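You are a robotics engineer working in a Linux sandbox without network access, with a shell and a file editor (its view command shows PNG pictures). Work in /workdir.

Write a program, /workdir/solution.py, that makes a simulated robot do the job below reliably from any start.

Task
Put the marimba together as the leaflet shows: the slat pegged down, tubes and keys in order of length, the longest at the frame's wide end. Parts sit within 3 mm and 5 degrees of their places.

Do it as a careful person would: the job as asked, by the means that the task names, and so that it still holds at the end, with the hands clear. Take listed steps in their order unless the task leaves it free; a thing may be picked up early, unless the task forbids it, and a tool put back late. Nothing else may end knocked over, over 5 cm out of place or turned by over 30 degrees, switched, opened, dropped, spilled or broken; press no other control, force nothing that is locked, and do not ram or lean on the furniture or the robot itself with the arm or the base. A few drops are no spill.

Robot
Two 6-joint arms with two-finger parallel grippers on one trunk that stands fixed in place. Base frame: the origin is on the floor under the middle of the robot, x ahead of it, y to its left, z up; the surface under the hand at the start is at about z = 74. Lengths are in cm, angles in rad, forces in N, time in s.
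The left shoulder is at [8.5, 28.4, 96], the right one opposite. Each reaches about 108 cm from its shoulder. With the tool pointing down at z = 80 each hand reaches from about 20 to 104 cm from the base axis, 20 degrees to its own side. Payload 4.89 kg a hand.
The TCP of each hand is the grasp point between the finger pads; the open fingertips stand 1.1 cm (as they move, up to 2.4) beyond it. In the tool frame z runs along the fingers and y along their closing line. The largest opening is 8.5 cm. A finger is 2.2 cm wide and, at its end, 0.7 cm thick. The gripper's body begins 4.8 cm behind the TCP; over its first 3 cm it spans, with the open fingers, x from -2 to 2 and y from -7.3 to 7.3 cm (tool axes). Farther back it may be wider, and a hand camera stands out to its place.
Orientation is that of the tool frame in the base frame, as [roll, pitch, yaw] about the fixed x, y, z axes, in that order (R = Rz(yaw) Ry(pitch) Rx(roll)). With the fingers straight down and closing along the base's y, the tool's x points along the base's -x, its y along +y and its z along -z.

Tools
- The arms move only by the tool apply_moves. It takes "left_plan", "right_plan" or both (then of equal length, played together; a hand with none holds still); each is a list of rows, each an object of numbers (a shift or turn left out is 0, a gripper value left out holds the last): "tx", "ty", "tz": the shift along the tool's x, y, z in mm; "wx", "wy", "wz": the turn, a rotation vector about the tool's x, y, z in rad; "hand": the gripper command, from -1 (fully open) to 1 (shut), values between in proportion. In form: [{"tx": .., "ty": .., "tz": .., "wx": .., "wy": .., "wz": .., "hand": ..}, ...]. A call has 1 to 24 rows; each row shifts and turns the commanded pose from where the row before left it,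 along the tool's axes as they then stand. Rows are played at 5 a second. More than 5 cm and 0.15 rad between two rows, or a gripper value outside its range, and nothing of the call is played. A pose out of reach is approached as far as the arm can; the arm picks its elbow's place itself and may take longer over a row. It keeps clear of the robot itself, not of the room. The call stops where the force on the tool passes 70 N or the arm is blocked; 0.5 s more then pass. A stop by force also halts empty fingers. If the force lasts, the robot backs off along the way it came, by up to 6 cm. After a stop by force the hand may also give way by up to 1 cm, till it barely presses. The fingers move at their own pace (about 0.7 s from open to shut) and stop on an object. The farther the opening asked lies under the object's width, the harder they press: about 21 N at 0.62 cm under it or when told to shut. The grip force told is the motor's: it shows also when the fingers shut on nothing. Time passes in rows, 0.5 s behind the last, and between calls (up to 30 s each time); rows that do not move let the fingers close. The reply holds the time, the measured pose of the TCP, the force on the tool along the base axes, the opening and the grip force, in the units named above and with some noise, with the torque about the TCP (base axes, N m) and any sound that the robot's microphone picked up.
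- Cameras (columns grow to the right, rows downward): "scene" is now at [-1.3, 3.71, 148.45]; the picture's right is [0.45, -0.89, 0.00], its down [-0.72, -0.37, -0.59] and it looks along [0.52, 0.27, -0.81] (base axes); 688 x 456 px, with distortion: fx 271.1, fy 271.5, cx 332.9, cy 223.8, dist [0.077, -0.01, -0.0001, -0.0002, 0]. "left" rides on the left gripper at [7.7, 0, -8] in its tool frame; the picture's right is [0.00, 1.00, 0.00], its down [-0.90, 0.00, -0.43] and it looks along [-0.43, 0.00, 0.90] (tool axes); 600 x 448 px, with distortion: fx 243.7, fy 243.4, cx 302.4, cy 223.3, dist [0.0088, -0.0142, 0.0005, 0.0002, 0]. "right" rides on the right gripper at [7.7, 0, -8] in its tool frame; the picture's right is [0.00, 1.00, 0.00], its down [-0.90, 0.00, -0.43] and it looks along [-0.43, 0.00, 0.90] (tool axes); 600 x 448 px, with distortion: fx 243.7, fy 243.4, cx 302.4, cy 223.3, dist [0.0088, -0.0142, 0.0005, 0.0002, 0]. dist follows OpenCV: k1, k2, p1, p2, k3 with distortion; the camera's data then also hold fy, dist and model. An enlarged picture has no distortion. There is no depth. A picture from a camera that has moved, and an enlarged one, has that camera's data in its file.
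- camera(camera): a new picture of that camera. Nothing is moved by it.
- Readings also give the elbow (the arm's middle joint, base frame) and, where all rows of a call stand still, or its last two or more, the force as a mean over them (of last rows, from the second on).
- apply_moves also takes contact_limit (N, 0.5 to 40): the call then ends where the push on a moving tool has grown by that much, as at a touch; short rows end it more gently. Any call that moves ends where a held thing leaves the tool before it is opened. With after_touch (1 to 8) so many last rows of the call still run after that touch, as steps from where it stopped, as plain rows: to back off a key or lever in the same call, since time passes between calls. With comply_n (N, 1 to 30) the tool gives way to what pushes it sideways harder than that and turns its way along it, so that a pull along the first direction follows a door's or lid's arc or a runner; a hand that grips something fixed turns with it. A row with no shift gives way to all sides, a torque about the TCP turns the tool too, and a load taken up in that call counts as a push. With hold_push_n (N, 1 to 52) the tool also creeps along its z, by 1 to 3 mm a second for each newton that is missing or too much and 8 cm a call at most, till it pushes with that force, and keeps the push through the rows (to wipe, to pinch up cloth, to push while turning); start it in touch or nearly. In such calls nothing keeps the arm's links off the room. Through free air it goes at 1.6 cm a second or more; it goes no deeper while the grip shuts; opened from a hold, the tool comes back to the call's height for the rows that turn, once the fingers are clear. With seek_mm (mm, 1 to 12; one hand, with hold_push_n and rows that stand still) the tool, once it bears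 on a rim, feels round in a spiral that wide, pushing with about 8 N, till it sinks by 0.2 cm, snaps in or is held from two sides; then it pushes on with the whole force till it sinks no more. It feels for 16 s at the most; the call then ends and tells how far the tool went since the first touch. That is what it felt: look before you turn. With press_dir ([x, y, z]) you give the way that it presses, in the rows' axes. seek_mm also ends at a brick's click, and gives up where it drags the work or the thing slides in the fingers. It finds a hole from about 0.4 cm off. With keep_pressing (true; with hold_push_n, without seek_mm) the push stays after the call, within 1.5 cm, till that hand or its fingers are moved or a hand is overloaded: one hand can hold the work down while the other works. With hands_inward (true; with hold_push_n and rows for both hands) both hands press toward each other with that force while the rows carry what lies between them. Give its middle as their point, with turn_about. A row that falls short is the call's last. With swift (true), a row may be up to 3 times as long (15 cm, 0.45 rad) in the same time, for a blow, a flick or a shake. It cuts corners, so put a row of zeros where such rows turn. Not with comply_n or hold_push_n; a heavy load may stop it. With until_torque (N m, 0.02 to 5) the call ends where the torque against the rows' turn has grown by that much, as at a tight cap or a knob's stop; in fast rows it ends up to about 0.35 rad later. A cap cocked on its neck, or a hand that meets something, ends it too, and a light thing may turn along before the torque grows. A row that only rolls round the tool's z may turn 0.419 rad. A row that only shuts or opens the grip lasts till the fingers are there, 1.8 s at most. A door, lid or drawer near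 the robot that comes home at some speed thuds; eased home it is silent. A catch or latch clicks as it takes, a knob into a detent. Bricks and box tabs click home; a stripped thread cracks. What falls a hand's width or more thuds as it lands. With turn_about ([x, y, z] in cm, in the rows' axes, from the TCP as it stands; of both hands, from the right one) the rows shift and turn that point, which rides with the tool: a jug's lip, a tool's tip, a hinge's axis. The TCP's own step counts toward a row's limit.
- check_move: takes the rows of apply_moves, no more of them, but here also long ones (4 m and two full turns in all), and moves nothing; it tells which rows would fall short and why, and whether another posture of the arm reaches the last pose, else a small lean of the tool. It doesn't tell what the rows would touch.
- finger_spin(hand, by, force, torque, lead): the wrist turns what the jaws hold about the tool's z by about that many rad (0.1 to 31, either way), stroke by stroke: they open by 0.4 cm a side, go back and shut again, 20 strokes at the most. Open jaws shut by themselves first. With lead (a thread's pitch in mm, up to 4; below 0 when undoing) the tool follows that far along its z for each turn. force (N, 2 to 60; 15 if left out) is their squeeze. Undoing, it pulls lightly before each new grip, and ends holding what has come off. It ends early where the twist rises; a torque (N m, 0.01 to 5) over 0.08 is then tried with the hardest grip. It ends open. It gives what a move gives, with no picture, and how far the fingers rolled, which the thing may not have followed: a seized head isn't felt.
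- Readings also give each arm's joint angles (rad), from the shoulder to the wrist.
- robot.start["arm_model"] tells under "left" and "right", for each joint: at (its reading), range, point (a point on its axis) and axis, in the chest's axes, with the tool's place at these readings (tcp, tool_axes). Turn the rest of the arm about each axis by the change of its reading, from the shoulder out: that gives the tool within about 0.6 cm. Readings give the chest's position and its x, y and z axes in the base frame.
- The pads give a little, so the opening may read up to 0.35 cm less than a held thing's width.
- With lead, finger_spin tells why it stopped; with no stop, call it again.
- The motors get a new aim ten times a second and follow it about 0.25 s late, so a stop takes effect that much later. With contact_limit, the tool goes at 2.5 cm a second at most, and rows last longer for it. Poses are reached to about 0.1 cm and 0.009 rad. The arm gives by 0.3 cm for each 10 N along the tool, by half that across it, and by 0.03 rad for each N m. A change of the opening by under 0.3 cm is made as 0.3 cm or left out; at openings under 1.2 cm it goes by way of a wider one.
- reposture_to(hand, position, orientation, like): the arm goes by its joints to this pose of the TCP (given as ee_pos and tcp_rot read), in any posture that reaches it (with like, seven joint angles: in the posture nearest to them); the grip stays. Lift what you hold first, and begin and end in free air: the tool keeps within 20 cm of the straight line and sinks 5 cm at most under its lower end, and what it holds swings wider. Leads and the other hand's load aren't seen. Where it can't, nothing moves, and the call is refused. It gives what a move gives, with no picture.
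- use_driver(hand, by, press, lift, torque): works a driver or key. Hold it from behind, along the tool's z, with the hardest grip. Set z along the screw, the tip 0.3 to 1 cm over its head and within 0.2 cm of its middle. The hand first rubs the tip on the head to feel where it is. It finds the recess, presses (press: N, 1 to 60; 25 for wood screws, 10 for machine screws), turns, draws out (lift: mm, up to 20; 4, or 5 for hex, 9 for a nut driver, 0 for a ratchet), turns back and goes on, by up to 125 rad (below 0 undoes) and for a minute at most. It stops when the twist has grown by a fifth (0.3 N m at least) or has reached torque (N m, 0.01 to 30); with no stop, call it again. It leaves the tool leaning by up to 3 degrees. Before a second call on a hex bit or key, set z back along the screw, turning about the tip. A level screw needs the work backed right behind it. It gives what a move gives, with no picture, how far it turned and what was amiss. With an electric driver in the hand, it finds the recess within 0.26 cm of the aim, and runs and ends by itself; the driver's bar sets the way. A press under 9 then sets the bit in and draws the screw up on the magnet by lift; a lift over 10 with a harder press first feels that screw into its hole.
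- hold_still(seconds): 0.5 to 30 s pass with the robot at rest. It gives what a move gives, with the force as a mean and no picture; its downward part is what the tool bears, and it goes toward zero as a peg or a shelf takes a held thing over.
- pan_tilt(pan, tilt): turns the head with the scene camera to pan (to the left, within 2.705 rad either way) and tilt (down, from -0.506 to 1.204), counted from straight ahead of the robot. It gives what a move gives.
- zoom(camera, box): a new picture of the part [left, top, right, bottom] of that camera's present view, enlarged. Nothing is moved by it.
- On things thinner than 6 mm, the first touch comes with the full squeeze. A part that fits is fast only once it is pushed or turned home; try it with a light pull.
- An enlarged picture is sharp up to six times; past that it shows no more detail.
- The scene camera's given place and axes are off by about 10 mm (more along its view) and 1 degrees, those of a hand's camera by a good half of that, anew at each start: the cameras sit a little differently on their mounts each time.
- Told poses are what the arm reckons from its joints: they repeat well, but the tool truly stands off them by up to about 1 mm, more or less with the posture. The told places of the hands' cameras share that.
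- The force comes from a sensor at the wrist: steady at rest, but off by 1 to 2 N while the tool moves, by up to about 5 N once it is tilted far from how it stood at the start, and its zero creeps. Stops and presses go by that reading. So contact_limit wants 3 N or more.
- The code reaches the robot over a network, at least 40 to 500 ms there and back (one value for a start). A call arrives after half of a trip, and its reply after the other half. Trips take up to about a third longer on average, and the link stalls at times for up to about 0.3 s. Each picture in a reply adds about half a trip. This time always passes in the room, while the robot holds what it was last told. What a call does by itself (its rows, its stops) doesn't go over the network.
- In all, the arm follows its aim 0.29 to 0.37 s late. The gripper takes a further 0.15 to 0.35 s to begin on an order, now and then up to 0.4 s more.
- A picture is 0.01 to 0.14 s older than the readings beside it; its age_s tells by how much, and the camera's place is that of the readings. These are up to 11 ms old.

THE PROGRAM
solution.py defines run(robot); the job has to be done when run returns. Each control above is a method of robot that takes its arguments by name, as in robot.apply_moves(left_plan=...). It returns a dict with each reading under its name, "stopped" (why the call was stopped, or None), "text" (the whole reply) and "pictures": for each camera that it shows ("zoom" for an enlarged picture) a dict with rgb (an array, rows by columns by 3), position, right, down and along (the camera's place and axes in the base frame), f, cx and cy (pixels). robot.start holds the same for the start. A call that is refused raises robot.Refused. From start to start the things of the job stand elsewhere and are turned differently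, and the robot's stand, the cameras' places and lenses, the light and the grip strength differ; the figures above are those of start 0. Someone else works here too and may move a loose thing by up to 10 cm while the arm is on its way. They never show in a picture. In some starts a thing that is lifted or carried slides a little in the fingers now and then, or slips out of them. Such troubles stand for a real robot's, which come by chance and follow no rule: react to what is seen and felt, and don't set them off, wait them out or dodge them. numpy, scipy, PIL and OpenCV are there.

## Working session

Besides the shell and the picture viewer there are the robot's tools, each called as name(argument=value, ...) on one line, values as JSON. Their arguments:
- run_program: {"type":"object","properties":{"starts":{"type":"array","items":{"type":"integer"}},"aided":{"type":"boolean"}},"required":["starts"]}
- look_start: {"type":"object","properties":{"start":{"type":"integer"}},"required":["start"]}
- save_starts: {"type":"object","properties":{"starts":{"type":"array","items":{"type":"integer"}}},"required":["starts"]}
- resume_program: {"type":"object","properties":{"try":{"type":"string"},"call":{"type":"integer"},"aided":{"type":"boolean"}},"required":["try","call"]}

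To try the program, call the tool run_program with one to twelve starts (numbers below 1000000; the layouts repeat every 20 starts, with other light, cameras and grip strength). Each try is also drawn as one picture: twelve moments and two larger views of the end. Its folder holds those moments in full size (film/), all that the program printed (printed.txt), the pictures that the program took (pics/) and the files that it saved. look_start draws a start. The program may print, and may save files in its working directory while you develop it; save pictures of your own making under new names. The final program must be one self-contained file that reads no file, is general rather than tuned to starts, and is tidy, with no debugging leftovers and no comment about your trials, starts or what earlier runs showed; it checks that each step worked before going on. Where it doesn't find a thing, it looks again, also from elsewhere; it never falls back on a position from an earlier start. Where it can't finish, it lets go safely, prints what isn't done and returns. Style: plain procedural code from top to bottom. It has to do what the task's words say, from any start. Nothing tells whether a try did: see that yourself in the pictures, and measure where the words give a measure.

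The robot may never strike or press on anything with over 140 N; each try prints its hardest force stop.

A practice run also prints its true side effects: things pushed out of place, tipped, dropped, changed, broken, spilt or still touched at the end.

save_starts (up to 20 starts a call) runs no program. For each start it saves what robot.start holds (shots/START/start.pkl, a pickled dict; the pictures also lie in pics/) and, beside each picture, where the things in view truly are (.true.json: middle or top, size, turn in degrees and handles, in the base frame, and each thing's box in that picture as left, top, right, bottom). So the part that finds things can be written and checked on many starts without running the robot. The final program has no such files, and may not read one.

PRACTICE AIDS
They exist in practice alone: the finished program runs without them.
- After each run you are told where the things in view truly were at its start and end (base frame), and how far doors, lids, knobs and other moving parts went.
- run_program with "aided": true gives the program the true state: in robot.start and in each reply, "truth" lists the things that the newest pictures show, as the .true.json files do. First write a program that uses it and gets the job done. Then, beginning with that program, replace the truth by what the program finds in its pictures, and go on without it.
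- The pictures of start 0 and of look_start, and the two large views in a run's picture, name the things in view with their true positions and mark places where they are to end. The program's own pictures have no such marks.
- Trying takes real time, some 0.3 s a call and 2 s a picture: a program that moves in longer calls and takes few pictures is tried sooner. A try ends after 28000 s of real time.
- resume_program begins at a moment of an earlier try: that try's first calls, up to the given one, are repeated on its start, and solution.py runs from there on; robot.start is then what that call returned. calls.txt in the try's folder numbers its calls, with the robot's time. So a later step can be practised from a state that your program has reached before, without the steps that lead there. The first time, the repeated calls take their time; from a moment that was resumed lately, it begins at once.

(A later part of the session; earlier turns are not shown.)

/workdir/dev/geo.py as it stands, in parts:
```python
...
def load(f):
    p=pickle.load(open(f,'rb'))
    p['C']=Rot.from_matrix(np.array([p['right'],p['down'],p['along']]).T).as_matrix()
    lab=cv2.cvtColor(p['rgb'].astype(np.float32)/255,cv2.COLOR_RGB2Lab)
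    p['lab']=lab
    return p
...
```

```bash
cd /workdir/dev; cat p3_motion.py p4_watch.py
```

```text
# ---------------------------------------------------------------- reach and clearance

DOWN = np.diag([-1.0, 1.0, -1.0, 1.0])
SIDE = {"left": 1, "right": -1}
CLEAR_LEVEL = TABLE + PIN_TOP + 2.2


def pointing_down(x, y, z, yaw=0.0):
    return shift(x, y, z) @ turn(z=yaw) @ DOWN


def raised(pose, height):
    return shift(z=height) @ pose


def other_hand(hand):
    return HANDS[1 - HANDS.index(hand)]


def posture(hand, tool):
    """How the arm stands for a tool pose: its wrist joints, its stretch, and the wrist's twist and yaw."""
    shoulder, axis = state["shoulder"][hand], tool[:3, 2]
    wrist = tool[:3, 3] - 24.2 * axis
    x, y = (wrist - shoulder)[:2]
    bearing = np.arctan2(y, x) + SIDE[hand] * np.arcsin(13.4 / max(np.hypot(x, y), 13.4))
    hinge = np.array([-np.sin(bearing), np.cos(bearing), 0])
    link = unit(np.cross(axis, hinge))
    forearm_end = wrist - 10 * link + SIDE[hand] * 13.4 * hinge
    twist = np.arctan2(-link @ tool[:3, 1], -link @ tool[:3, 0])
    return {"joints": np.array([wrist, wrist - 10 * link, forearm_end]), "radius": np.hypot(x, y),
            "stretch": np.linalg.norm(forearm_end - shoulder), "twist": twist,
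            "yaw": bearing + twist + wrap(heading(tool) - bearing - twist)}


def strain(hand, tool):
    """0 for a comfortable posture, more toward the arm's limits, infinite beyond them."""
    arm = posture(hand, tool)
    other_foot = state["shoulder"][other_hand(hand)][:2]
    apart = min(np.linalg.norm(point[:2] - other_foot) for point in (tool[:3, 3], arm["joints"][0]))
    if not (15.6 < arm["stretch"] < 80.5 and arm["radius"] > 17.5 and abs(arm["twist"]) < 2.85 and apart > 28.5):
        return np.inf
    return (2 * ramp(arm["stretch"], 75, 81) + 2 * ramp(arm["stretch"], 21, 15) + 2 * ramp(apart, 34, 28)
            + ramp(abs(arm["twist"]), 2.3, 2.9) + 0.05 * abs(arm["twist"]))


@lru_cache(maxsize=None)
def gripper_planes(opening):
    camera = [(x, y, z) for x in (3, 10.2) for y in (-2.8, 2.8) for z in (-12, -6.8)]
    flange = [(4.5 * np.cos(a), 4.5 * np.sin(a), z) for a in np.arange(8) * np.pi / 4 for z in (-12, -24)]
    return [np.unique(ConvexHull(corners).equations.round(5), axis=0)
            for corners in gripper_corners(opening) + [camera, flange]]


def obstacles(things, around, reach=22):
    """Points of the things near a place, with copies below them, since the hand comes from above."""
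    points = np.vstack([skin_of(thing) for thing in things] + [np.zeros((1, 3))])
    points = points[np.linalg.norm(points[:, :2] - around[:2], axis=1) < reach]
    points = np.vstack([points - (0, 0, drop) for drop in (0, 2.5, 5)])
    return points[points[:, 2] > TABLE - 0.1]


def clearance(tool, opening, points):
    """About how far the gripper stays from the points."""
    local = carry(inverse(tool), points)
    local = local[(abs(local[:, 1]) < 11) & (abs(local[:, 0] - 3) < 11) & (local[:, 2] < 6)]
    return min((local @ planes[:, :3].T + planes[:, 3]).max(1).min(initial=3.0)
               for planes in gripper_planes(round(opening, 1)))


def wrist_is_clear(hand, tool, points):
    joints = posture(hand, tool)["joints"]
    return (joints[:, 2].min() > TABLE + 8
            and np.linalg.norm(points[:, None] - joints, axis=2).min(initial=9) > 8)


def lowest_point(tool, opening):
    corners = np.vstack(gripper_corners(round(opening, 1)) + [(10.2, 0, -6.8)])
    return carry(tool, corners)[:, 2].min()


# ---------------------------------------------------------------- moving

def take_readings(reply):
    for hand in HANDS:
        tool = shift(*(reply[hand + "_ee_pos"] + state["bias"][hand]))
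        tool[:3, :3] = Rotation.from_euler("xyz", reply[hand + "_tcp_rot"]).as_matrix()
        state["tool"][hand] = tool
        state["opening"][hand] = float(reply[hand + "_opening"])
        state["force"][hand] = np.array(reply.get(hand + "_mean force", reply[hand + "_force"]), float)
    load = state["load"]
    if load:
        load["thing"]["pose"] = state["tool"][load["hand"]] @ load["hold"]


def rows_between(poses):
    steps = [inverse(one) @ other for one, other in zip(poses, poses[1:])]
    return [dict(zip(("tx", "ty", "tz", "wx", "wy", "wz"), map(float, np.r_[10 * step[:3, 3], turn_of(step)])))
            for step in steps]


def is_near(one, other, distance, angle):
    apart = inverse(one) @ other
    return np.linalg.norm(apart[:3, 3]) < distance and np.linalg.norm(turn_of(apart)) < angle


def play(hand, path, opening=None, **options):
    """Take the tool through the poses and let it come to rest. Returns why it stopped short, or None."""
    for first in range(0, len(path), 24):
        poses = [state["aim"][hand]] + path[first:first + 24]
        rows = rows_between(poses)
        if opening is not None and first == 0:
            rows[0]["hand"] = float(np.clip(1 - opening / 4.25, -1, 1))
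        reply = state["robot"].apply_moves(**{hand + "_plan": rows}, **options)
        take_readings(reply)
        tool = state["tool"][hand]
        stopped = reply["stopped"] or ("out of reach" if "out of reach" in reply["text"] else None)
        if stopped and "row's line" in stopped:
            way = unit(poses[-1][:3, 3] - poses[0][:3, 3])
            state["aim"][hand] = shift(*way * (way @ (tool - poses[-1])[:3, 3])) @ poses[-1]
            return stopped
        if stopped:
            state["aim"][hand] = tool
            return stopped
        state["aim"][hand] = poses[-1]
    if not is_near(state["aim"][hand], state["tool"][hand], 0.35, 0.025):
        take_readings(state["robot"].hold_still(seconds=0.8))
    aim, tool = state["aim"][hand], state["tool"][hand]
    if "hold_push_n" in options or not is_near(aim, tool, 0.5, 0.03):
        log("RESYNC" * ("hold_push_n" not in options), (inverse(aim) @ tool)[:3, 3], 100 * turn_of(inverse(aim) @ tool))  #D
        state["aim"][hand] = shift(*(tool - aim)[:3, 3]) @ aim if is_near(aim, tool, np.inf, 0.03) else tool
    return None


def line(hand, start, end, step=4.0):
    """Poses from start to end, turning the way round that the wrist allows and skirting the arm's foot."""
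    yaws = [posture(hand, pose)["yaw"] for pose in (start, end)]
    tilts = [turn(z=-yaw) @ shift(*-pose[:3, 3]) @ pose for yaw, pose in zip(yaws, (start, end))]
    swing, way = turn_of(inverse(tilts[0]) @ tilts[1]), end[:3, 3] - start[:3, 3]
    count = int(max(np.linalg.norm(way) / step, (abs(yaws[1] - yaws[0]) + np.linalg.norm(swing)) / 0.13)) + 1
    foot = state["shoulder"][hand][:2]
    least = min(26, *(np.linalg.norm(pose[:2, 3] - foot) for pose in (start, end)))
    while True:
        poses = []
        for part in np.arange(count + 1) / count:
            place = start[:3, 3] + part * way
            place[:2] = foot + unit(place[:2] - foot) * max(least, np.linalg.norm(place[:2] - foot))
            poses.append(shift(*place) @ turn(z=yaws[0] + part * (yaws[1] - yaws[0])) @ tilts[0]
                         @ turn(*part * swing))
        if np.linalg.norm(np.diff(poses, axis=0)[:, :3, 3], axis=1).max() < 4.8 or count > 200:
            return poses[1:]
        count += 3


def slide(hand, target, step=2.0, **options):
    return play(hand, line(hand, state["aim"][hand], target, step) + [target] * 2, **options)


def set_opening(hand, opening):
    play(hand, [state["aim"][hand]] * 4, opening)


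def settle_at(hand, target, span, within):
    """Bring the tool exactly to the target; span is how far from it the points lie that matter."""
    for attempt in range(5):
        offset = target[:3, 3] - state["tool"][hand][:3, 3]
        swing = turn_of(target @ inverse(state["tool"][hand]))
        if np.linalg.norm((offset + np.cross(swing, span)) * (1, 1, 0.3), axis=1).max() < within + 0.01 * attempt:
            return
        aim = state["aim"][hand]
        if slide(hand, shift(*aim[:3, 3] + offset) @ turn(*swing) @ shift(*-aim[:3, 3]) @ aim, 1.0):
            return


def underside(hand, tool):
    """The level of the lowest point of the hand and of what it holds."""
    low, load = lowest_point(tool, 1.5), state["load"]
    if load and load["hand"] == hand:
        low = min(low, skin_of({**load["thing"], "pose": tool @ load["hold"]})[:, 2].min())
    return low


def passes_leaflet(hand, path):
    """Whether the hand, its load and its wrist stay off the leaflet all the way."""
    load = state["load"]
    for leaflet in things_of("leaflet"):
        points = skin_of(leaflet)
        tree = cKDTree(points)
        for tool in path:
            if clearance(tool, 8.5, points) < 1.5 or not wrist_is_clear(hand, tool, points):
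                return False
            if load and tree.query(skin_of({**load["thing"], "pose": tool @ load["hold"]})[::4])[0].min() < 2.5:
                return False
    return True


def travel(hand, target, opening=None):
    """Go up, across above everything on the table, and down to the target. True on arrival."""
    start = state["aim"][hand]
    ends = [raised(pose, max(0, CLEAR_LEVEL - underside(hand, pose))) for pose in (start, target)]
    routes = []
    for detour in ((0, 0, 0), (0, 0, 4), (-10, 0, 0), (-20, 0, 0), (-10, 0, 8), (0, 0, 17)):
        stops = [ends[0], shift(*detour) @ ends[0], shift(*detour) @ ends[1], ends[1]] if any(detour) else ends
        across = [raised(pose, max(0, CLEAR_LEVEL - underside(hand, pose)))
                  for one, other in zip(stops, stops[1:]) for pose in line(hand, one, other)]
        faults = 2 * (not passes_leaflet(hand, across)) + any(np.isinf(strain(hand, pose)) for pose in across)
        routes.append((faults, across))
        if not faults:
            break
    up = line(hand, start, ends[0], 2.5) + [ends[0]]
    rest = min(routes, key=lambda route: route[0])[1] + [ends[1]] + line(hand, ends[1], target, 2.5) + [target] * 2
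    if opening is not None and underside(hand, start) < CLEAR_LEVEL - 0.5:
        return not (play(hand, up) or play(hand, rest, opening))
    return not play(hand, up + rest, opening)


def park(hand):
    x, y, _ = state["shoulder"][hand]
    place = pointing_down(x + 24, y + SIDE[hand] * 18, TABLE + 38)
    if np.linalg.norm((place - state["tool"][hand])[:3, 3]) > 3:
        travel(hand, place)


def give_room(hand):
    """Take the other hand out of the way."""
    park(other_hand(hand))


# ---------------------------------------------------------------- keeping track of the table

CALIBRATION_STOPS = ((0, -4, 27, 1.1), (0, 4, 27, -1.1), (-4, 0, 22, 0.0))
SURVEY_STOPS = ((-12, 28), (13, 34), (-6, 48))
LOOSE_KINDS = ("slat", "tube", "block", "peg", "key")


def look(hand):
    reply = state["robot"].camera(camera=hand)
    view = make_view(hand, reply["pictures"][hand], state["opening"][hand])
    if hand in state["calibrated"]:
        note_bare_table(view)
    dev_view(view, reply)  #D
    return view


def look_down_on(hand, x, y, height=33, yaw=0.0):
    """A view from above a place, or from as near to that as the arm gets."""
    foot = state["shoulder"][hand][:2]
    outward = np.array([x, y]) - foot
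    place = foot + unit(outward) * np.clip(np.linalg.norm(outward), 24, 82)
    give_room(hand)
    travel(hand, pointing_down(*place, TABLE + height, yaw), None if state["load"] else 8.5)
    return look(hand)


def nearer_hand(y):
    return "left" if y > 0 else "right"


def the_frame():
    return things_of("frame")[0]


def loose_things():
    held = [state["load"]["thing"]] if state["load"] else []
    return [thing for thing in all_but(*riders(), *held) if thing["kind"] not in ("frame", "leaflet")]


def forget(*things):
    state["things"] = all_but(*things)


def calibrate(hand, gaze):
    """Find the frame and the slat, and by them the mount of the hand's camera. Returns the views."""
    for x, y in ((-6, 0), (0, 0), (-4, 15), (-4, -15), (8, 0), (-4, 35), (-4, -35)):
        views = [look_down_on(hand, gaze[0] + x, gaze[1] + y)]
        for kind in ("frame", "slat"):
            find(kind, views)
        marks = things_of("frame") + things_of("slat")
        if things_of("frame"):
            centre = np.mean([mark["pose"][:2, 3] for mark in marks], axis=0)
            views += [look_down_on(hand, *(centre + stop[:2]), *stop[2:]) for stop in CALIBRATION_STOPS]
            if fit_mount(hand, views):
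                return views
        log("calibration failed", hand, len(marks))  #D
        forget(*marks)
        state["mount"][hand] = np.eye(4)
    return None


def survey(gaze):
    """Calibrate both cameras and find everything on the table."""
    views = []
    for hand in HANDS:
        own = calibrate(hand, gaze)
        if own is None:
            return False
        for view in own:
            note_bare_table(view)
        gaze = state["centre"] = the_frame()["pose"][:2, 3]
        views += own + [look_down_on(hand, gaze[0] + x, gaze[1] + SIDE[hand] * y) for x, y in SURVEY_STOPS]
    for kinds in (("slat", "key", "block"), LOOSE_KINDS, LOOSE_KINDS):
        for kind in kinds:
            find(kind, views)
        leeways = [0.3 * thing["leeway"] * (1, 1, 0, 0, 0, 1) for thing in state["things"]]
        fit(state["things"], views, leeways, (3, 2, 1.5), hands=HANDS)
        if not any(missing_ranks(kind) for kind in LOOSE_KINDS):
            break
    find_leaflet(views)
    search(LOOSE_KINDS, gaze)
    return True


def search(kinds, near):
    """Look for what is missing, first around a place and then all over the table."""
    stops = [(near[0] + x, near[1] + y, 33, yaw) for x, y, yaw in ((0, 0, 0), (5, -9, 0.8), (5, 9, -0.8), (-12, 0, 0))]
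    centre = state["centre"]
    stops += [(centre[0] + x, centre[1] + y, 33, 0) for y in (48, 24, 0, -24, -48) for x in (-12, 14)]
    views = []
    for stop in stops:
        if not any(missing_ranks(kind) for kind in kinds):
            break
        views = views[-3:] + [look_down_on(nearer_hand(stop[1]), *stop)]
        if things_of("frame"):
            kinds = set(kinds) | {thing["kind"] for thing in drop_moved_things(views[-1])}
        for kind in kinds:
            find(kind, views)
        log("search", kinds, stop, [missing_ranks(kind) for kind in kinds])  #D
    dev_world()  #D


def drop_moved_things(view, target=None):
    """Forget and return the loose things that the view shows to be no longer where they were."""
    moved = []
    for thing in loose_things():
        far = np.linalg.norm(middle_of(thing) - camera_of(view)[:3, 3]) > 48
        share, count = (1, 0) if far else support(thing, [view])
        if count < 20 or (thing is not target and (count < 40 or share > 0.7)):
            continue
        before, vacant = thing["pose"], colour_share(thing, [view], "table")
        fit([thing], [view], [0.4 * thing["leeway"]], (6, 4, 2, 1.5))
        share, way = support(thing, [view])[0], np.linalg.norm((thing["pose"] - before)[:3, 3])
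        log("  review", thing["kind"], thing["rank"], share, count, vacant, (thing["pose"] - before)[:3, 3], dev_error(thing))  #D
        if (thing is target or vacant > 0.35) and (share < 0.55 or way > 0.8):
            moved.append(thing)
        elif thing is not target and (share < 0.7 or way > 0.8):
            thing["pose"] = before
    forget(*moved)
    return moved


def table_is_as_known(view, target):
    """Check the things in view; any that have been moved are found again."""
    moved = drop_moved_things(view, target)
    kinds = {thing["kind"] for thing in moved}
    if moved:
        log("MOVED", [(thing["kind"], thing["rank"]) for thing in moved])  #D
        search(kinds, middle_of(moved[0]))
    return not moved


def frame_is_as_known(view):
    """Fit the frame to the view; if it has been moved, find it again."""
    frame = the_frame()
    before = frame["pose"] = levelled(frame["pose"])
    fit([frame], [view], [(0.3, 0.3, 0.1, 0.003, 0.003, 0.01)], (6, 4, 2, 1.5), [before @ shift(z=12)])
    share = support(frame, [view])[0]
    log("  frame", share, (frame["pose"] - before)[:3, 3], dev_error(frame))  #D
    if share < 0.5:
        forget(frame)
        search(["frame"], before[:3, 3])
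        if not things_of("frame"):
            raise Stuck("the frame cannot be found")
    for rider in riders():
        rider["pose"] = the_frame()["pose"] @ rider["seat"]
    return share >= 0.5


def holding():
    load = state["load"]
    return bool(load) and state["opening"][load["hand"]] > 0.35 * WIDTH[load["thing"]["kind"]]


def locate_load(view):
    """Measure how the held thing sits between the fingers, where it may have slid or swung."""
    load = state["load"]
    thing, pads = load["thing"], view["tool"] @ shift(z=1.8)
    firm, sliding, free = ((0.05, 0.04, 0.04, 0.004, 0.012, 0.01), (0.2, 0.04, 0.4, 0.004, 0.012, 0.01),
                           (0.4, 0.05, 0.3, 0.02, 0.15, 0.02))
    starts = [(0, 0, firm), (0, 0, sliding)] + [
        (slid, swung, free) for swung in (0, 0.1, -0.1, 0.22, -0.22, 0.4, -0.4, 0.65, -0.65, 1, -1)
        for slid in (0, 0.7, -0.7)]
    best = (0, None)
    for index, (slid, swung, leeway) in enumerate(starts):
        thing["pose"] = pads @ shift(x=slid) @ turn(y=swung) @ inverse(pads) @ view["tool"] @ load["hold"]
        fit([thing], [view], [leeway], (12, 8, 5, 3, 1.5) if index else (4, 2, 1.5), [pads])
        share, count = support(thing, [view])
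        log("    load start", index, share, count, (inverse(view["tool"]) @ thing["pose"] - load["hold"])[:3, 3], turn_of(inverse(view["tool"]) @ thing["pose"] @ inverse(load["hold"])) * 100)  #D
        if count >= 20 and share > best[0] + (0.03, 0.05, 0.1)[min(index, 3) - 1]:
            best = share, inverse(view["tool"]) @ thing["pose"]
        if index >= 2 and best[0] > 0.72:
            break
    if best[0] > 0.5:
        load["hold"] = best[1]
    thing["pose"] = view["tool"] @ load["hold"]
    log("  load", best[0], dev_error(thing))  #D
    return best[0] > 0.5
```

```bash
cd /workdir/dev; cat p5_plan.py; cat devhooks.py; cat ev.sh lg.sh ed.py
```

```text
# ---------------------------------------------------------------- planning a move

def holds(thing):
    """Ways to hold a thing: (cost, its pose in the tool's axes, how far short of its seat it is let go)."""
    kind, tip = thing["kind"], fingertip(WIDTH[thing["kind"]])
    ways = []
    if kind in BARS:
        offsets = (2.4, 7.2) if kind == "slat" else np.arange(0, key_length(thing["rank"]) / 2 - 1.1, 1.2)
        for offset in {way * offset for offset in offsets for way in (-1, 1)}:
            for slant in (0, 0.15, -0.15, 0.3, -0.3, 0.45, -0.45):
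                tool = shift(offset, 0, 0.18 + np.sin(abs(slant))) @ turn(y=slant) @ DOWN @ shift(z=-tip)
                ways.append((0.3 * abs(offset) + 0.08 * offset ** 2 + 8 * abs(slant), inverse(tool), 0))
        return sorted(ways, key=lambda way: way[0])
    top, depth = (PEG_LONG, 1.3) if kind == "peg" else (tube_length(thing["rank"]), 1.15)
    lying = lean(thing["pose"]) > 0.9
    for slant in (-0.52, -0.65, -0.79, -0.92, -1.05) if lying else (0, 0.2, -0.2, 0.4, -0.4):
        lead = min(0.8, 1.2 * abs(slant), 0.6 / np.cos(slant) - 1.1 if lying and kind == "peg" else 1)
        tool = shift(z=top - depth) @ turn(y=slant) @ DOWN @ shift(lead * np.sign(slant), 0, -tip)
        short = max(0, depth + (1.1 - lead) * np.sin(abs(slant)) - 1.55)
        ways.append((3 * abs(slant + 0.75 * lying), inverse(tool), short))
    if lying:
        grip, beyond = (top - 0.85, 0.6) if kind == "peg" else ((top - TUBE_NECK) / 2, 1.0)
        for slant in (np.pi / 2, -np.pi / 2):
            ways.append((1, inverse(shift(z=grip) @ turn(y=slant) @ DOWN @ shift(z=beyond - tip)), 0))
    return sorted(ways, key=lambda way: way[0])


def stances(kind, pose, hold, points, margins):
    """Tool poses that hold a thing at a pose with room for the gripper: (cost, tool, opening)."""
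    found = []
    for spin in np.linspace(0, 2 * np.pi, 2 if kind in BARS else 24, endpoint=False):
        tool = pose @ turn(z=spin) @ inverse(hold)
        lift = TABLE + 0.12 - lowest_point(tool, WIDTH[kind])
        if tool[2, 2] > -0.45 or abs(tool[2, 1]) > (0.5 if kind in BARS else 0.12) or lift > 0.4:
            continue
        tool = raised(tool, max(lift, 0))
        near = points[points[:, 2] > lowest_point(tool, WIDTH[kind]) - 0.05]
        for margin in margins:
            gap = clearance(tool, WIDTH[kind] + margin, near)
            if gap > 0.1:
                found.append((4 * ramp(gap, 1.2, 0) ** 2 + 0.6 * ramp(gap, 3, 0) + 1.5 - margin, tool,
                              WIDTH[kind] + margin))
    return found


def note_failure(hand, tool):
    state["failures"].append((hand, tool))


def distrust(hand, tool):
    """The extra cost of a tool pose that is like ones that have failed."""
    return sum((2 + 2 * (hand == other)) * is_near(tool, failed, 2, 0.4) + (hand == other) * is_near(tool, failed, 3, 4)
               for other, failed in state["failures"] if abs(tool - failed)[:2, 3].max() < 3)


def best_stance(hand, found, pose, points):
    """The cheapest stance that the arm reaches, down at the pose and lifted clear above it."""
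    lifts = (0, max(CLEAR_LEVEL - pose[2, 3], 8))
    rated = [(cost + distrust(hand, tool) + max(strain(hand, raised(tool, lift)) for lift in lifts), tool, opening)
             for cost, tool, opening in found]
    for stance in sorted(rated, key=lambda stance: stance[0]):
        if np.isfinite(stance[0]) and wrist_is_clear(hand, stance[1], points):
            return stance
    return np.inf, None, None


def where(place):
    return the_frame()["pose"] @ place["seat"] if "seat" in place else place["spot"]


def plan_move(thing, place, ignored=()):
    """The best hand, hold and stance for bringing a thing straight to a place, or None."""
    kind, goal, others = thing["kind"], where(place), all_but(thing, *ignored)
    here, there = obstacles(others, middle_of(thing), 40), obstacles(others, goal[:3, 3], 40)
    best = {"cost": np.inf}
    for cost, hold, short in holds(thing):
        if cost >= best["cost"]:
            break
        picks = stances(kind, thing["pose"], hold, here, (1.5, 1.0, 0.6))
        puts = stances(kind, raised(goal, short), hold, there, (0.9,)) if picks else []
        for hand in HANDS:
            pick, put = best_stance(hand, picks, thing["pose"], here), best_stance(hand, puts, goal, there)
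            total = cost + pick[0] + put[0] - 0.6
            if total < best["cost"]:
                best = {"cost": total, "hand": hand, "thing": thing, "place": place, "hold": hold, "short": short,
                        "grip": inverse(thing["pose"]) @ pick[1], "opening": pick[2]}
    return best if np.isfinite(best["cost"]) else None


def free_spots(thing):
    """Places on bare table where a thing could rest meanwhile, the roomiest and handiest first."""
    free = cv2.morphologyEx(state["bare"].astype(np.uint8), cv2.MORPH_CLOSE, np.ones((5, 5), np.uint8))
    for other in all_but(thing):
        free[cells_of(skin_of(other))] = 0
    room = CELL * cv2.distanceTransform(np.pad(free[1:-1, 1:-1], 1), cv2.DIST_L2, 3)
    if thing["kind"] in BARS:
        rests = [(0, turn(z=angle) @ shift(z=TABLE)) for angle in np.arange(6) * np.pi / 6]
    else:
        rests = [(0 if thing["kind"] == "tube" else 6, shift(z=TABLE))]
        if lean(thing["pose"]) > 0.9:
            rests += [(3, turn(z=angle) @ lying_pose(thing["kind"], thing["rank"])) for angle in np.arange(8) * np.pi / 4]
    grid = ground_grid(0)[::12, ::12].reshape(-1, 3)
    handy = sum(ramp(abs(np.linalg.norm(grid[:, :2] - state["shoulder"][hand][:2], axis=1) - 55), 15, 35)
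                for hand in HANDS)
    spots = []
    for cost, rest in rests:
        points = carry(rest, skin(thing["kind"], thing["rank"])[::3])
        gaps = room[cells_of(grid[:, None] + points)].min(1)
        costs = np.where(gaps > 2, cost + 3 * handy - np.minimum(gaps, 8), np.inf)
        for _ in range(6):
            index = costs.argmin()
            if np.isfinite(costs[index]):
                spots.append((costs[index], {"spot": shift(*grid[index]) @ rest}))
            costs[np.linalg.norm(grid - grid[index], axis=1) < 9] = np.inf
    return [place for _, place in sorted(spots, key=lambda spot: spot[0])]


def plan_detour(thing, place):
    """A move that makes the straight one possible: of the thing to a free spot, or of a neighbour aside."""
    for spot in free_spots(thing):
        plan = plan_move(thing, spot)
        if plan and plan_move(new_thing(thing["kind"], thing["rank"], spot["spot"]), place, [thing]):
            return plan
    tree = cKDTree(skin_of(thing))
    neighbours = [(tree.query(skin_of(other))[0].min(), other) for other in loose_things()
                  if other is not thing and other["kind"] in WIDTH]
    for gap, other in sorted(neighbours, key=lambda pair: pair[0]):
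        for spot in free_spots(other) if gap < 7 else ():
            if tree.query(spot["spot"][:3, 3])[0] > 12 and (plan := plan_move(other, spot)):
                return plan
    return None




# ---- dev hooks
import pickle as _pk, time as _tm, traceback as _tb
_D = {"n": 0, "truth": {}, "last": None, "t0": _tm.process_time(), "calls": 0}
_NAMES=['longest','second longest','third longest','middle','third shortest','second shortest','shortest']
def _f(a):
    if isinstance(a,(float,np.floating)): return f"{a:.2f}"
    if isinstance(a,(np.ndarray,tuple,list)): return "["+" ".join(_f(x) for x in a)+"]"
    return str(a)
def log(*a): print(f"{_D['calls']}/{_D['n']}", *[_f(x) for x in a])
def dev_last(): return str(_D["last"]["stopped"])
def dev_pose(T): return np.r_[T[:3,3],heading(T),lean(T)]
def dev_error(t):
    name={'frame':'marimba frame','slat':'tube slat','peg':'slat peg','tube':_NAMES[t['rank']]+' bamboo tube','key':_NAMES[t['rank']]+' marimba key'}.get(t['kind'])
    c=[middle_of(t)-q['centre'] for q in _D["truth"] if q['name']==name]
    return "err"+_f(min(c,key=np.linalg.norm)) if c else ""
def dev_world():
    log("WORLD", " ".join(f"{t['kind'][0]}{t['rank']}({middle_of(t)[0]:.1f},{middle_of(t)[1]:.1f}{',LYING' if lean(t['pose'])>.5 else ''})" for t in state["things"] if t["seat"] is None), len(state["things"]))
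def dev_view(view, reply):
    _D["n"] += 1; _D["calls"] += 1
    if reply.get("truth"): _D["truth"] = reply["truth"]
    p=dict(reply["pictures"][view["hand"]]); p["png"]=cv2.imencode(".png",np.asarray(p.pop("rgb"),np.uint8))[1]
    st={k:v for k,v in state.items() if k!="robot"}; st["bare"]=np.packbits(st["bare"])
    _pk.dump({"picture":p,"hand":view["hand"],"state":st,"truth":_D["truth"],"call":_D["calls"]},open(f"v{_D['n']:03d}.pkl","wb"))
_take = take_readings
def take_readings(reply):
    if reply is not state["robot"].start: _D["calls"] += 1
    _D["last"] = reply
    if reply.get("truth"): _D["truth"] = reply["truth"]
    if "left_ee_pos" not in reply: log("NO READINGS", list(reply)); return
    _take(reply)
_play = play
def play(hand, path, opening=None, **options):
    r = _play(hand, path, opening, **options)
    if r and "row's line" not in r and "seek_mm" not in options: log("STOP", hand, r[:150], dev_pose(state["tool"][hand]), dev_pose(path[-1]), state["opening"][hand], state["force"][hand])
    return r
_run = run
def run(robot):
    try: _run(robot)
    except Exception: print(_tb.format_exc())
    log("END sim", _D["last"]["time_s"], "cpu", _tm.process_time()-_D["t0"])
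    print(" " * 3000)
def restore(robot, run, n):
    d=_pk.load(open(f"/workdir/runs/{run}/v{n:03d}.pkl","rb")); st=d["state"]; sh=ground_grid(0).shape[:2]
    st["bare"]=np.unpackbits(st["bare"])[:sh[0]*sh[1]].reshape(sh).astype(bool)
    state.clear(); state.update(failures=[]); state.update(st, robot=robot); _D["calls"]=d["call"]; _D["n"]=n; _D["truth"]=d["truth"]
def guarded(f):
    def g(robot):
        try: f(robot)
        except Exception: print(_tb.format_exc())
        log("END cpu", _tm.process_time()-_D["t0"]); print(" " * 3000)
    return g
#!/bin/bash
# ev.sh RUN [max lines] : unusual events
for d in /workdir/runs/$1*; do echo "== $(basename $d)"; grep -a "STOP\|BUMP\|MOVED\|NOT SEATED\|EMPTY\|NO PLAN\|RESYNC\|seek\|pressed\|Stopped\|Error\|spot\]\|calibration\|search\|put together\|lower [0-9].*row" $d/printed.txt | sed 's/   / /; s/stopped in row/row/; s/\([ [-]\)0\./\1./g; s/; the commanded pose is now the measured one//; s/ (\(left\|right\) hand)//' | cut -c1-130 | head -${2:-14}; done
#!/bin/bash
# lg.sh run from to [extra exclude]
grep -v "load start\|review\|  found${4:+\|$4}" /workdir/runs/$1*/printed.txt | awk -F/ -v a=$2 -v b=$3 '$1+0>=a && $1+0<=b' | sed 's/   / /; s/stopped in row/row/; s/\([ [-]\)0\./\1./g' | cut -c1-170
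def ed(f,*pairs):
    s=open(f).read()
    for a,b in zip(pairs[::2],pairs[1::2]):
        if isinstance(a,tuple):
            i=s.index(a[0]);j=s.index(a[1],i);s=s[:i]+b+s[j:]
        else:
            assert s.count(a)==1,(s.count(a),a)
            s=s.replace(a,b)
    open(f,'w').write(s)
```

```bash
cd /workdir/dev; cat p6_job.py
```

```text
# ---------------------------------------------------------------- picking up and putting down

NUDGES = ((0, 0), (0, 0), (0.13, 0), (-0.13, 0), (0, 0.13), (0, -0.13), (0.26, 0), (-0.26, 0), (0, 0))


def pick_up(plan):
    """Come down on the thing, looking twice on the way, and grip it. True if it is in the hand."""
    hand, thing = plan["hand"], plan["thing"]
    give_room(hand)
    if not travel(hand, raised(thing["pose"] @ plan["grip"], 8), plan["opening"]):
        note_failure(hand, thing["pose"] @ plan["grip"])
        return False
    for last in (False, True):
        if not table_is_as_known(look(hand), thing):
            return False
        grip = thing["pose"] @ plan["grip"]
        height = 0 if last else skin_of(thing)[:, 2].max() + 1 - lowest_point(grip, plan["opening"])
        above = raised(grip, state["aim"][hand][2, 3] - grip[2, 3])
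        slide(hand, above)
        if last:
            settle_at(hand, above, np.zeros((1, 3)), 0.1)
        down = raised(state["aim"][hand], min(height, 8) + grip[2, 3] - state["tool"][hand][2, 3])
        stopped = slide(hand, down, 0.3 if last else 0.5, contact_limit=6)
        if stopped and state["tool"][hand][2, 3] > grip[2, 3] + 0.25:
            log("BUMP", stopped, state["tool"][hand][:3, 3], grip[:3, 3])  #D
            note_failure(hand, grip)
            slide(hand, raised(state["aim"][hand], 8))
            table_is_as_known(look(hand), thing)
            return False
    if stopped:
        slide(hand, raised(state["aim"][hand], 0.3))
    miss = (inverse(state["tool"][hand]) @ grip)[:3, 3]
    set_opening(hand, 0)
    log("  gripped", state["opening"][hand], miss, state["force"][hand])  #D
    if not -0.45 < state["opening"][hand] - WIDTH[thing["kind"]] < 0.7:
        note_failure(hand, grip)
        set_opening(hand, plan["opening"])
        slide(hand, raised(state["aim"][hand], 8))
        return False
    state["load"] = {"hand": hand, "thing": thing, "hold": shift(miss[0], 0, miss[2]) @ plan["hold"],
                     "short": plan["short"], "from": {"spot": thing["pose"]}}
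    slide(hand, raised(state["aim"][hand], 3), 0.8)
    return True


def entry_depth(thing, place):
    """How far above its seat a thing begins to engage."""
    if "spot" in place:
        return 0
    return {"slat": 0, "peg": PEG_SHAFT, "tube": tube_length(thing["rank"]) - TUBE_NECK,
            "key": PIN_TOP - FELT_TOP}[thing["kind"]]


def guide_points(thing):
    """The points of a thing that have to meet the frame's holes or pins."""
    x = {"slat": PEG_HOLE, "key": rail_offset(station(thing["rank"]))}.get(thing["kind"], 0)
    return np.array([(-x, 0, 0), (x, 0, 0)], float)


def misfit(thing, goal):
    """How far a thing is from a pose: sideways, upward, and in lean."""
    local = inverse(goal) @ thing["pose"]
    points = guide_points(thing)
    apart = min((carry(local, points) - points[::way] for way in (1, -1)), key=np.linalg.norm)
    return np.linalg.norm(apart[:, :2], axis=1).max(), apart[:, 2].max(), np.arccos(min(local[2, 2], 1))


def height_above(goal):
    return state["load"]["thing"]["pose"][2, 3] - goal[2, 3]


def hover(goal, height):
    """Bring the held thing exactly above a pose."""
    load = state["load"]
    pose = raised(goal, height)
    tool = pose @ inverse(load["hold"])
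    aim = state["aim"][load["hand"]]
    drop = aim[2, 3] - tool[2, 3]
    if drop > 1:
        stopped = slide(load["hand"], raised(tool, drop)) or slide(load["hand"], tool, 0.5, contact_limit=6)
    else:
        stopped = (drop < -0.3 and slide(load["hand"], raised(aim, -drop), 0.8)) or slide(load["hand"], tool, 1.0)
    if stopped:
        return False
    settle_at(load["hand"], tool, carry(pose, guide_points(load["thing"])) - tool[:3, 3], 0.045)
    log("  hover", height, misfit(load["thing"], pose))  #D
    return holding()


def lower(goal, height, step, limit):
    """Go straight down till the held thing is that high above a pose. False if it meets something first."""
    hand = state["load"]["hand"]
    drop = height_above(goal) - height
    stopped = drop > 0.05 and slide(hand, raised(state["aim"][hand], -drop), step, contact_limit=limit)
    log("  lower", height, height_above(goal), state["force"][hand], str(stopped)[:30])  #D
    return not stopped


def ease_down(goal, height, step, limit, free_force):
    """Lower the held thing in its hole; where it catches, give way to the hole's sideways push."""
    hand = state["load"]["hand"]
    for _ in range(4):
        if lower(goal, height, step, limit) or height_above(goal) < height + 0.25:
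            return True
        take_readings(state["robot"].hold_still(seconds=0.6))
        push = (state["force"][hand] - free_force)[:2]
        log("  ease", push)  #D
        if np.linalg.norm(push) < 0.3 or not holding():
            break
        slide(hand, shift(*0.09 * unit(push), 0.15) @ state["aim"][hand])
        step = 0.15
    return False


def slat_hole(view, goal):
    """The goal, shifted by as much as the slat lies off its own place there."""
    slat = things_of("slat")[0]
    for widths in ((5, 3, 1.5), (24, 16, 10, 5, 3, 1.5)):
        fit([slat], [view], [(0.3, 0.3, 0.02, 0, 0.001, 0.015)], widths, [slat["pose"]])
        if support(slat, [view])[0] > 0.6:
            break
    slat["seat"] = inverse(the_frame()["pose"]) @ slat["pose"]
    x = (inverse(the_frame()["pose"]) @ goal)[0, 3]
    hole = carry(slat["pose"], (x * np.sign(slat["seat"][0, 0]), 0, 0))
    offset = hole - carry(the_frame()["pose"], (x, 0, CROSSBAR_TOP))
    log("  slat hole", offset, support(slat, [view]))  #D
    return shift(*offset[:2]) @ goal


def learn_from_touch(goal, height):
    """A touch tells how high the held thing is; the picture leaves that open along the line of sight."""
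    load = state["load"]
    tool, error = state["tool"][load["hand"]], height - height_above(goal)
    sight = load["thing"]["pose"][:3, 3] - carry(tool, CAMERA_IN_TOOL)
    if -0.5 < error < -0.08 or 0.25 < error < 0.5:
        load["thing"]["pose"] = shift(*sight * 0.8 * error / sight[2]) @ load["thing"]["pose"]
        load["hold"] = inverse(tool) @ load["thing"]["pose"]


def feed_peg(goal, offset):
    """Put the peg's tip into the slat, draw the slat over the crossbar's hole, and push the peg down."""
    load = state["load"]
    hand = load["hand"]
    free_force = state["force"][hand]
    if not lower(goal, PEG_SHAFT - 0.6, 0.1, 7) and height_above(goal) > PEG_SHAFT - 0.4:
        learn_from_touch(goal, PEG_SHAFT)
        if not ease_down(goal, PEG_SHAFT - 0.6, 0.1, 7, free_force):
            return False
    if np.linalg.norm(offset) > 0.05:
        slide(hand, shift(*offset) @ state["aim"][hand], 0.15)
    ease_down(goal, load["short"] - 0.1, 0.12, 8, free_force)
    if holding() and height_above(goal) > PEG_SHAFT - SLAT_THICK - 0.5:
        play(hand, [state["aim"][hand]] * 4, hold_push_n=9, seek_mm=2, press_dir=(-state["aim"][hand][2, :3]).tolist())
        log("  seek", height_above(goal), dev_last()[:60])  #D
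    return height_above(goal) < PEG_SHAFT - SLAT_THICK - 0.3


def feed_tube(goal, entry):
    """Lower a tube through the slat till its collar rests on it."""
    free_force = state["force"][state["load"]["hand"]]
    if not lower(goal, entry - 1.2, 0.12, 5) and height_above(goal) > entry - 0.25:
        learn_from_touch(goal, entry)
        return False
    if ease_down(goal, entry - 1.2, 0.12, 5, free_force) and ease_down(goal, 0.5, 0.45, 6, free_force):
        lower(goal, -0.15, 0.1, 3)
    return height_above(goal) < 0.8


def feed_bar(goal, entry):
    """Lower the slat onto the crossbars, or a key over its pins."""
    if entry and not lower(goal, entry - 0.8, 0.1, 3.5) and height_above(goal) > entry - 0.45:
        return False
    if lower(goal, 0.5, 0.2, 6):
        lower(goal, -0.15, 0.1, 3)
    return height_above(goal) < 0.8


def bring_home(place, spin):
    """From above the place, look, line up and lower the held thing. True once it sits there."""
    load = state["load"]
    hand, thing = load["hand"], load["thing"]
    kind, entry = thing["kind"], entry_depth(thing, place)
    tries = 0
    for _ in range(len(NUDGES)):
        view = look(hand)
        if not (holding() and locate_load(view)) or ("seat" in place and not frame_is_as_known(view)):
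            return False
        goal = where(place) @ spin
        mouth = slat_hole(view, goal) if "seat" in place and kind not in BARS else goal
        sideways, upward, tilt = misfit(thing, goal)
        log("  misfit", sideways, upward, tilt, (inverse(mouth) @ thing["pose"])[:3, 3])  #D
        if upward < 0.3 and sideways < (0.07 + 0.03 * tries if kind == "slat" else 0.28):
            return True
        high = height_above(goal) > entry + 3 and "seat" in place
        if not hover(mouth @ shift(*NUDGES[tries * (kind != "slat")]), entry + 0.7):
            return False
        if high:
            continue
        if "spot" in place:
            lower(goal, -0.3, 0.1, 3)
            return True
        if kind == "peg":
            down = feed_peg(goal, (goal - mouth)[:3, 3])
        else:
            down = feed_tube(goal, entry) if kind == "tube" else feed_bar(goal, entry)
        tries += 1
        if down and kind not in BARS:
            return True
        if not down:
            slide(hand, raised(state["aim"][hand], entry + 0.8 - height_above(goal)), 0.8)
    return False


def let_go(opening):
    hand = state["load"]["hand"]
    state["load"] = None
    set_opening(hand, opening)
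    play(hand, [raised(state["aim"][hand], height) for height in (0.4, 0.9, 1.5, 2.2, 3, 4.5, 6, 8, 8, 8)])
    return hand


def put_down(place):
    """Carry the held thing to a place and leave it there. False if it is not there in the end."""
    load = state["load"]
    hand, thing = load["hand"], load["thing"]
    for _ in range(3):
        goal = where(place)
        points = obstacles(all_but(thing), goal[:3, 3], 40)
        found = stances(thing["kind"], raised(goal, load["short"]), load["hold"], points, (0.9,))
        cost, tool, opening = best_stance(hand, found, goal, points)
        if np.isinf(cost) or not holding():
            return False
        spin = turn(z=heading(inverse(goal) @ tool @ load["hold"]))
        give_room(hand)
        arrived = travel(hand, raised(tool, max(CLEAR_LEVEL - underside(hand, tool), 0)))
        if arrived and bring_home(place, spin) and holding():
            thing["pose"] = raised(where(place) @ spin, max(height_above(where(place)), 0) * ("seat" in place))
            let_go(opening)
            return True
        if holding():
            note_failure(hand, tool)
    return False


def press_peg(hand, peg, goal):
    """Push a peg that stands proud down with the shut fingers."""
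    hold = inverse(shift(z=PEG_LONG) @ DOWN @ shift(z=-fingertip(0)))
    points = obstacles(all_but(peg), goal[:3, 3], 40)
    found = stances("peg", goal, hold, points, (0,))
    hand = min(HANDS, key=lambda other: best_stance(other, found, goal, points)[0] + (other != hand))
    tool = best_stance(hand, found, goal, points)[1]
    give_room(hand)
    if tool is not None and travel(hand, raised(tool, PEG_SHAFT), 0):
        slide(hand, raised(tool, -0.2), 0.2, contact_limit=5)
        for force in (12, 30, 48):
            if state["tool"][hand][2, 3] > tool[2, 3] + 0.05:
                play(hand, [state["aim"][hand]] * 8, hold_push_n=force)
        log("  pressed", state["tool"][hand][2, 3] - tool[2, 3])  #D
        peg["pose"] = raised(goal, max(0, state["tool"][hand][2, 3] - tool[2, 3]))
        slide(hand, raised(tool, 7))
        set_opening(hand, 4)
    return hand


def check_seat(thing, place, view):
    """Fit a thing where it was put and count it as seated if it is well within the tolerance."""
    goal = where(place)
    leeway = (0.2, 0.2, 0.1, 0.01, 0.02, 0.02) if thing["kind"] in BARS else (0.05, 0.05, 0.2, 0.01, 0.01, 0)
    fit([thing], [view], [leeway], (7, 4, 2, 1.5), [thing["pose"] @ shift(z=entry_depth(thing, place))])
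    share = support(thing, [view])[0]
    sideways, upward, tilt = misfit(thing, goal)
    seated = share > 0.5 and sideways < 0.3 and -0.6 < upward < (0.4 if thing["kind"] == "tube" else 0.25) and tilt < 0.07
    log("  SEATED" if seated else "  NOT SEATED", thing["kind"], thing["rank"], share, sideways, upward, tilt, dev_error(thing))  #D
    thing["seat"] = inverse(the_frame()["pose"]) @ thing["pose"] if seated else None
    thing["leeway"], thing["seen"] = LOOSE, share > 0.5
    if share <= 0.5:
        forget(thing)
    return seated


def carry_out(plan):
    """Make the planned move and see what came of it."""
    hand, thing, place = plan["hand"], plan["thing"], plan["place"]
    log("PLAN", thing["kind"], thing["rank"], hand, plan["cost"], plan["opening"], list(place), dev_pose(thing["pose"] @ plan["grip"]), plan["hold"][:3, 3])  #D
    if not pick_up(plan):
        return
    if not put_down(place):
        empty_hand()
    elif "seat" in place:
        view = look(hand)
        if frame_is_as_known(view) and not check_seat(thing, place, view) and thing["kind"] == "peg":
            sideways, upward, tilt = misfit(thing, where(place))
            if thing["seen"] and sideways < 0.3 and upward < PEG_SHAFT - SLAT_THICK and tilt < 0.15:
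                check_seat(thing, place, look(press_peg(hand, thing, where(place))))


def empty_hand():
    """Set the held thing down on the table; if it has slipped out, find where it went."""
    load = state["load"]
    hand, thing = load["hand"], load["thing"]
    log("EMPTY HAND", holding())  #D
    load["short"] = 0
    for place in free_spots(thing)[:12] if holding() else ():
        if holding() and put_down(place):
            return
    if holding():
        tool = load["from"]["spot"] @ inverse(load["hold"])
        travel(hand, raised(tool, 8))
        slide(hand, tool, 0.3, contact_limit=4)
    where_lost = middle_of(thing)
    let_go(WIDTH[thing["kind"]] + 1)
    forget(thing)
    search([thing["kind"]], where_lost)


# ---------------------------------------------------------------- the job

def steps():
    """The leaflet's steps in their order."""
    slat_top = CROSSBAR_TOP + SLAT_THICK
    rows = [("the slat", "slat", 0, 0, CROSSBAR_TOP)]
    rows += [(f"the peg at the {end} end", "peg", 0, side * PEG_HOLE, slat_top - PEG_SHAFT)
             for end, side in (("wide", -1), ("narrow", 1))]
    rows += [(f"tube {rank + 1}", "tube", rank, station(rank), slat_top + TUBE_NECK - tube_length(rank))
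             for rank in range(7)]
    rows += [(f"key {rank + 1}", "key", rank, station(rank), FELT_TOP) for rank in range(7)]
    return [{"name": name, "kind": kind, "rank": rank, "seat": shift(x, 0, z) @ turn(z=np.pi / 2 * (kind == "key"))}
            for name, kind, rank, x, z in rows]


def rider_at(step):
    for rider in riders():
        if rider["kind"] == step["kind"] and abs(rider["seat"][0, 3] - step["seat"][0, 3]) < 1:
            return rider
    return None


def open_steps():
    return [step for step in steps() if rider_at(step) is None]


def attempt(step):
    """One try at a step, or at a move that prepares it."""
    def candidates():
        return [thing for thing in loose_things() if (thing["kind"], thing["rank"]) == (step["kind"], step["rank"])]

    if not candidates():
        search([step["kind"]], state["centre"])
    if not candidates():
        raise Stuck(f"{step['name']} cannot be found")
    plans = [plan for thing in candidates() if (plan := plan_move(thing, step))]
    plans = plans or [plan for thing in candidates() if (plan := plan_detour(thing, step))]
    if plans:
        carry_out(min(plans, key=lambda plan: plan["cost"]))
    else:
        log("NO PLAN", step["name"])  #D
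        near = middle_of(candidates()[0])
        forget(*candidates())
        search([step["kind"]], near)


def inspect(kind):
    """Look over the frame and check again all things of a kind that sit on it."""
    for _ in range(2):
        x, y = the_frame()["pose"][:2, 3]
        view = look_down_on(nearer_hand(y), x + 3, y, 30)
        if frame_is_as_known(view):
            for step in steps():
                if step["kind"] == kind and rider_at(step):
                    check_seat(rider_at(step), step, view)
            return


def assemble():
    tries = {}
    while todo := open_steps():
        step = todo[0]
        tries[step["name"]] = tries.get(step["name"], 0) + 1
        if tries[step["name"]] > 10:
            raise Stuck(f"{step['name']} cannot be brought to its place")
        attempt(step)
        if all(other["kind"] != step["kind"] for other in open_steps()):
            inspect(step["kind"])


def set_up(robot):
    start = robot.start
    state.clear()
    state.update(robot=robot, things=[], failures=[], load=None, calibrated=set(), white={}, tool={}, opening={},
                 force={}, camera={}, shoulder={}, bias={hand: np.zeros(3) for hand in HANDS},
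                 mount={hand: np.eye(4) for hand in HANDS}, bare=np.zeros(ground_grid(0).shape[:2], bool))
    take_readings(start)
    chest = shift(*start["chest position"])
    chest[:3, :3] = np.array(start["chest axes"], float).T
    for hand in HANDS:
        tool, told = state["tool"][hand], told_camera(start["pictures"][hand])
        state["camera"][hand] = inverse(tool) @ told
        state["camera"][hand][:3, 3] = CAMERA_IN_TOOL
        state["bias"][hand] = told[:3, 3] - carry(tool, CAMERA_IN_TOOL)
        state["shoulder"][hand] = carry(chest, start["arm_model"][hand]["point"][0])
    take_readings(start)
    state["aim"] = dict(state["tool"])
    head = told_camera(start["pictures"]["scene"])
    state["centre"] = head[:3, 3] + head[:3, 2] * (TABLE - head[2, 3]) / head[2, 2]


def run(robot):
    set_up(robot)
    try:
        if not survey(state["centre"]):
            raise Stuck("the frame cannot be found")
        assemble()
    except (Stuck, robot.Refused) as trouble:
        print("Stopped:", trouble)
        if state["load"]:
            empty_hand()
    for hand in HANDS:
        park(hand)
    left_over = [step["name"] for step in open_steps()]
    print("Not done: " + ", ".join(left_over) if left_over else "The marimba is put together.")
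```

```bash
cd /workdir; python3 - <<'E'
import json,glob
for n in range(20):
    f=sorted(glob.glob(f'shots/{n}/pics/*scene.true.json') or glob.glob(f'shots/{n}/**/*scene*.true.json',recursive=True))[0]
    d=json.load(open(f))
    L=d if isinstance(d,list) else d.get('things',d)
    print(n,[(t['name'][:10],t['centre']) for t in L if t['name'] in('marimba frame','tube slat')])
E
python3 -m pyflakes --version; python3 -m pycodestyle --version; ls runs | tail -30
```

```text
0 [('marimba fr', [52.3, 31.2, 81.7]), ('tube slat', [34.4, 30.5, 74.4])]
1 [('marimba fr', [56.1, 20.6, 81.7]), ('tube slat', [37.7, 18.9, 74.4])]
2 [('marimba fr', [62.1, 16.3, 81.7]), ('tube slat', [44.7, 15.5, 74.4])]
3 [('marimba fr', [50.2, 11.4, 81.7]), ('tube slat', [35.4, 16.4, 74.4])]
4 [('marimba fr', [54.0, 24.3, 81.7]), ('tube slat', [36.9, 24.5, 74.4])]
5 [('marimba fr', [55.8, 13.1, 81.7]), ('tube slat', [37.0, 14.8, 74.4])]
6 [('marimba fr', [52.0, 7.4, 81.7]), ('tube slat', [34.6, 9.1, 74.4])]
7 [('marimba fr', [61.8, 20.1, 81.7]), ('tube slat', [41.5, 22.5, 74.4])]
8 [('marimba fr', [55.9, 25.9, 81.7]), ('tube slat', [37.9, 27.3, 74.4])]
9 [('marimba fr', [49.8, 23.8, 81.7]), ('tube slat', [28.8, 22.8, 74.4])]
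10 [('marimba fr', [57.4, 20.4, 81.7]), ('tube slat', [38.2, 24.0, 74.4])]
11 [('marimba fr', [56.4, 13.9, 81.7]), ('tube slat', [38.2, 13.9, 74.4])]
12 [('marimba fr', [60.9, 30.2, 81.7]), ('tube slat', [38.9, 30.7, 74.4])]
13 [('marimba fr', [46.6, 28.5, 81.7]), ('tube slat', [26.2, 30.7, 74.4])]
14 [('marimba fr', [49.9, 21.4, 81.7]), ('tube slat', [32.9, 17.6, 74.4])]
15 [('marimba fr', [52.8, 24.9, 81.7]), ('tube slat', [30.5, 26.4, 74.4])]
16 [('marimba fr', [54.0, 15.3, 81.7]), ('tube slat', [33.4, 11.1, 74.4])]
17 [('marimba fr', [60.4, 15.2, 81.7]), ('tube slat', [44.3, 15.8, 74.4])]
18 [('marimba fr', [50.6, 20.9, 81.7]), ('tube slat', [34.8, 20.8, 74.4])]
19 [('marimba fr', [55.1, 19.0, 81.7]), ('tube slat', [38.6, 20.0, 74.4])]
007_start17
007_start18
007_start2
007_start5
008_start2
009_start2
010_start13
010_start17
010_start18
010_start5
011_start13
012_start5
013_start2
014_start5
015_start0
015_start1
015_start11
015_start13
015_start17
015_start3
015_start4
015_start6
016_start10
016_start11
016_start12
016_start3
016_start37
016_start7
016_start8
016_start9
python3.13: No module named pyflakes
python3.13: No module named pycodestyle
```

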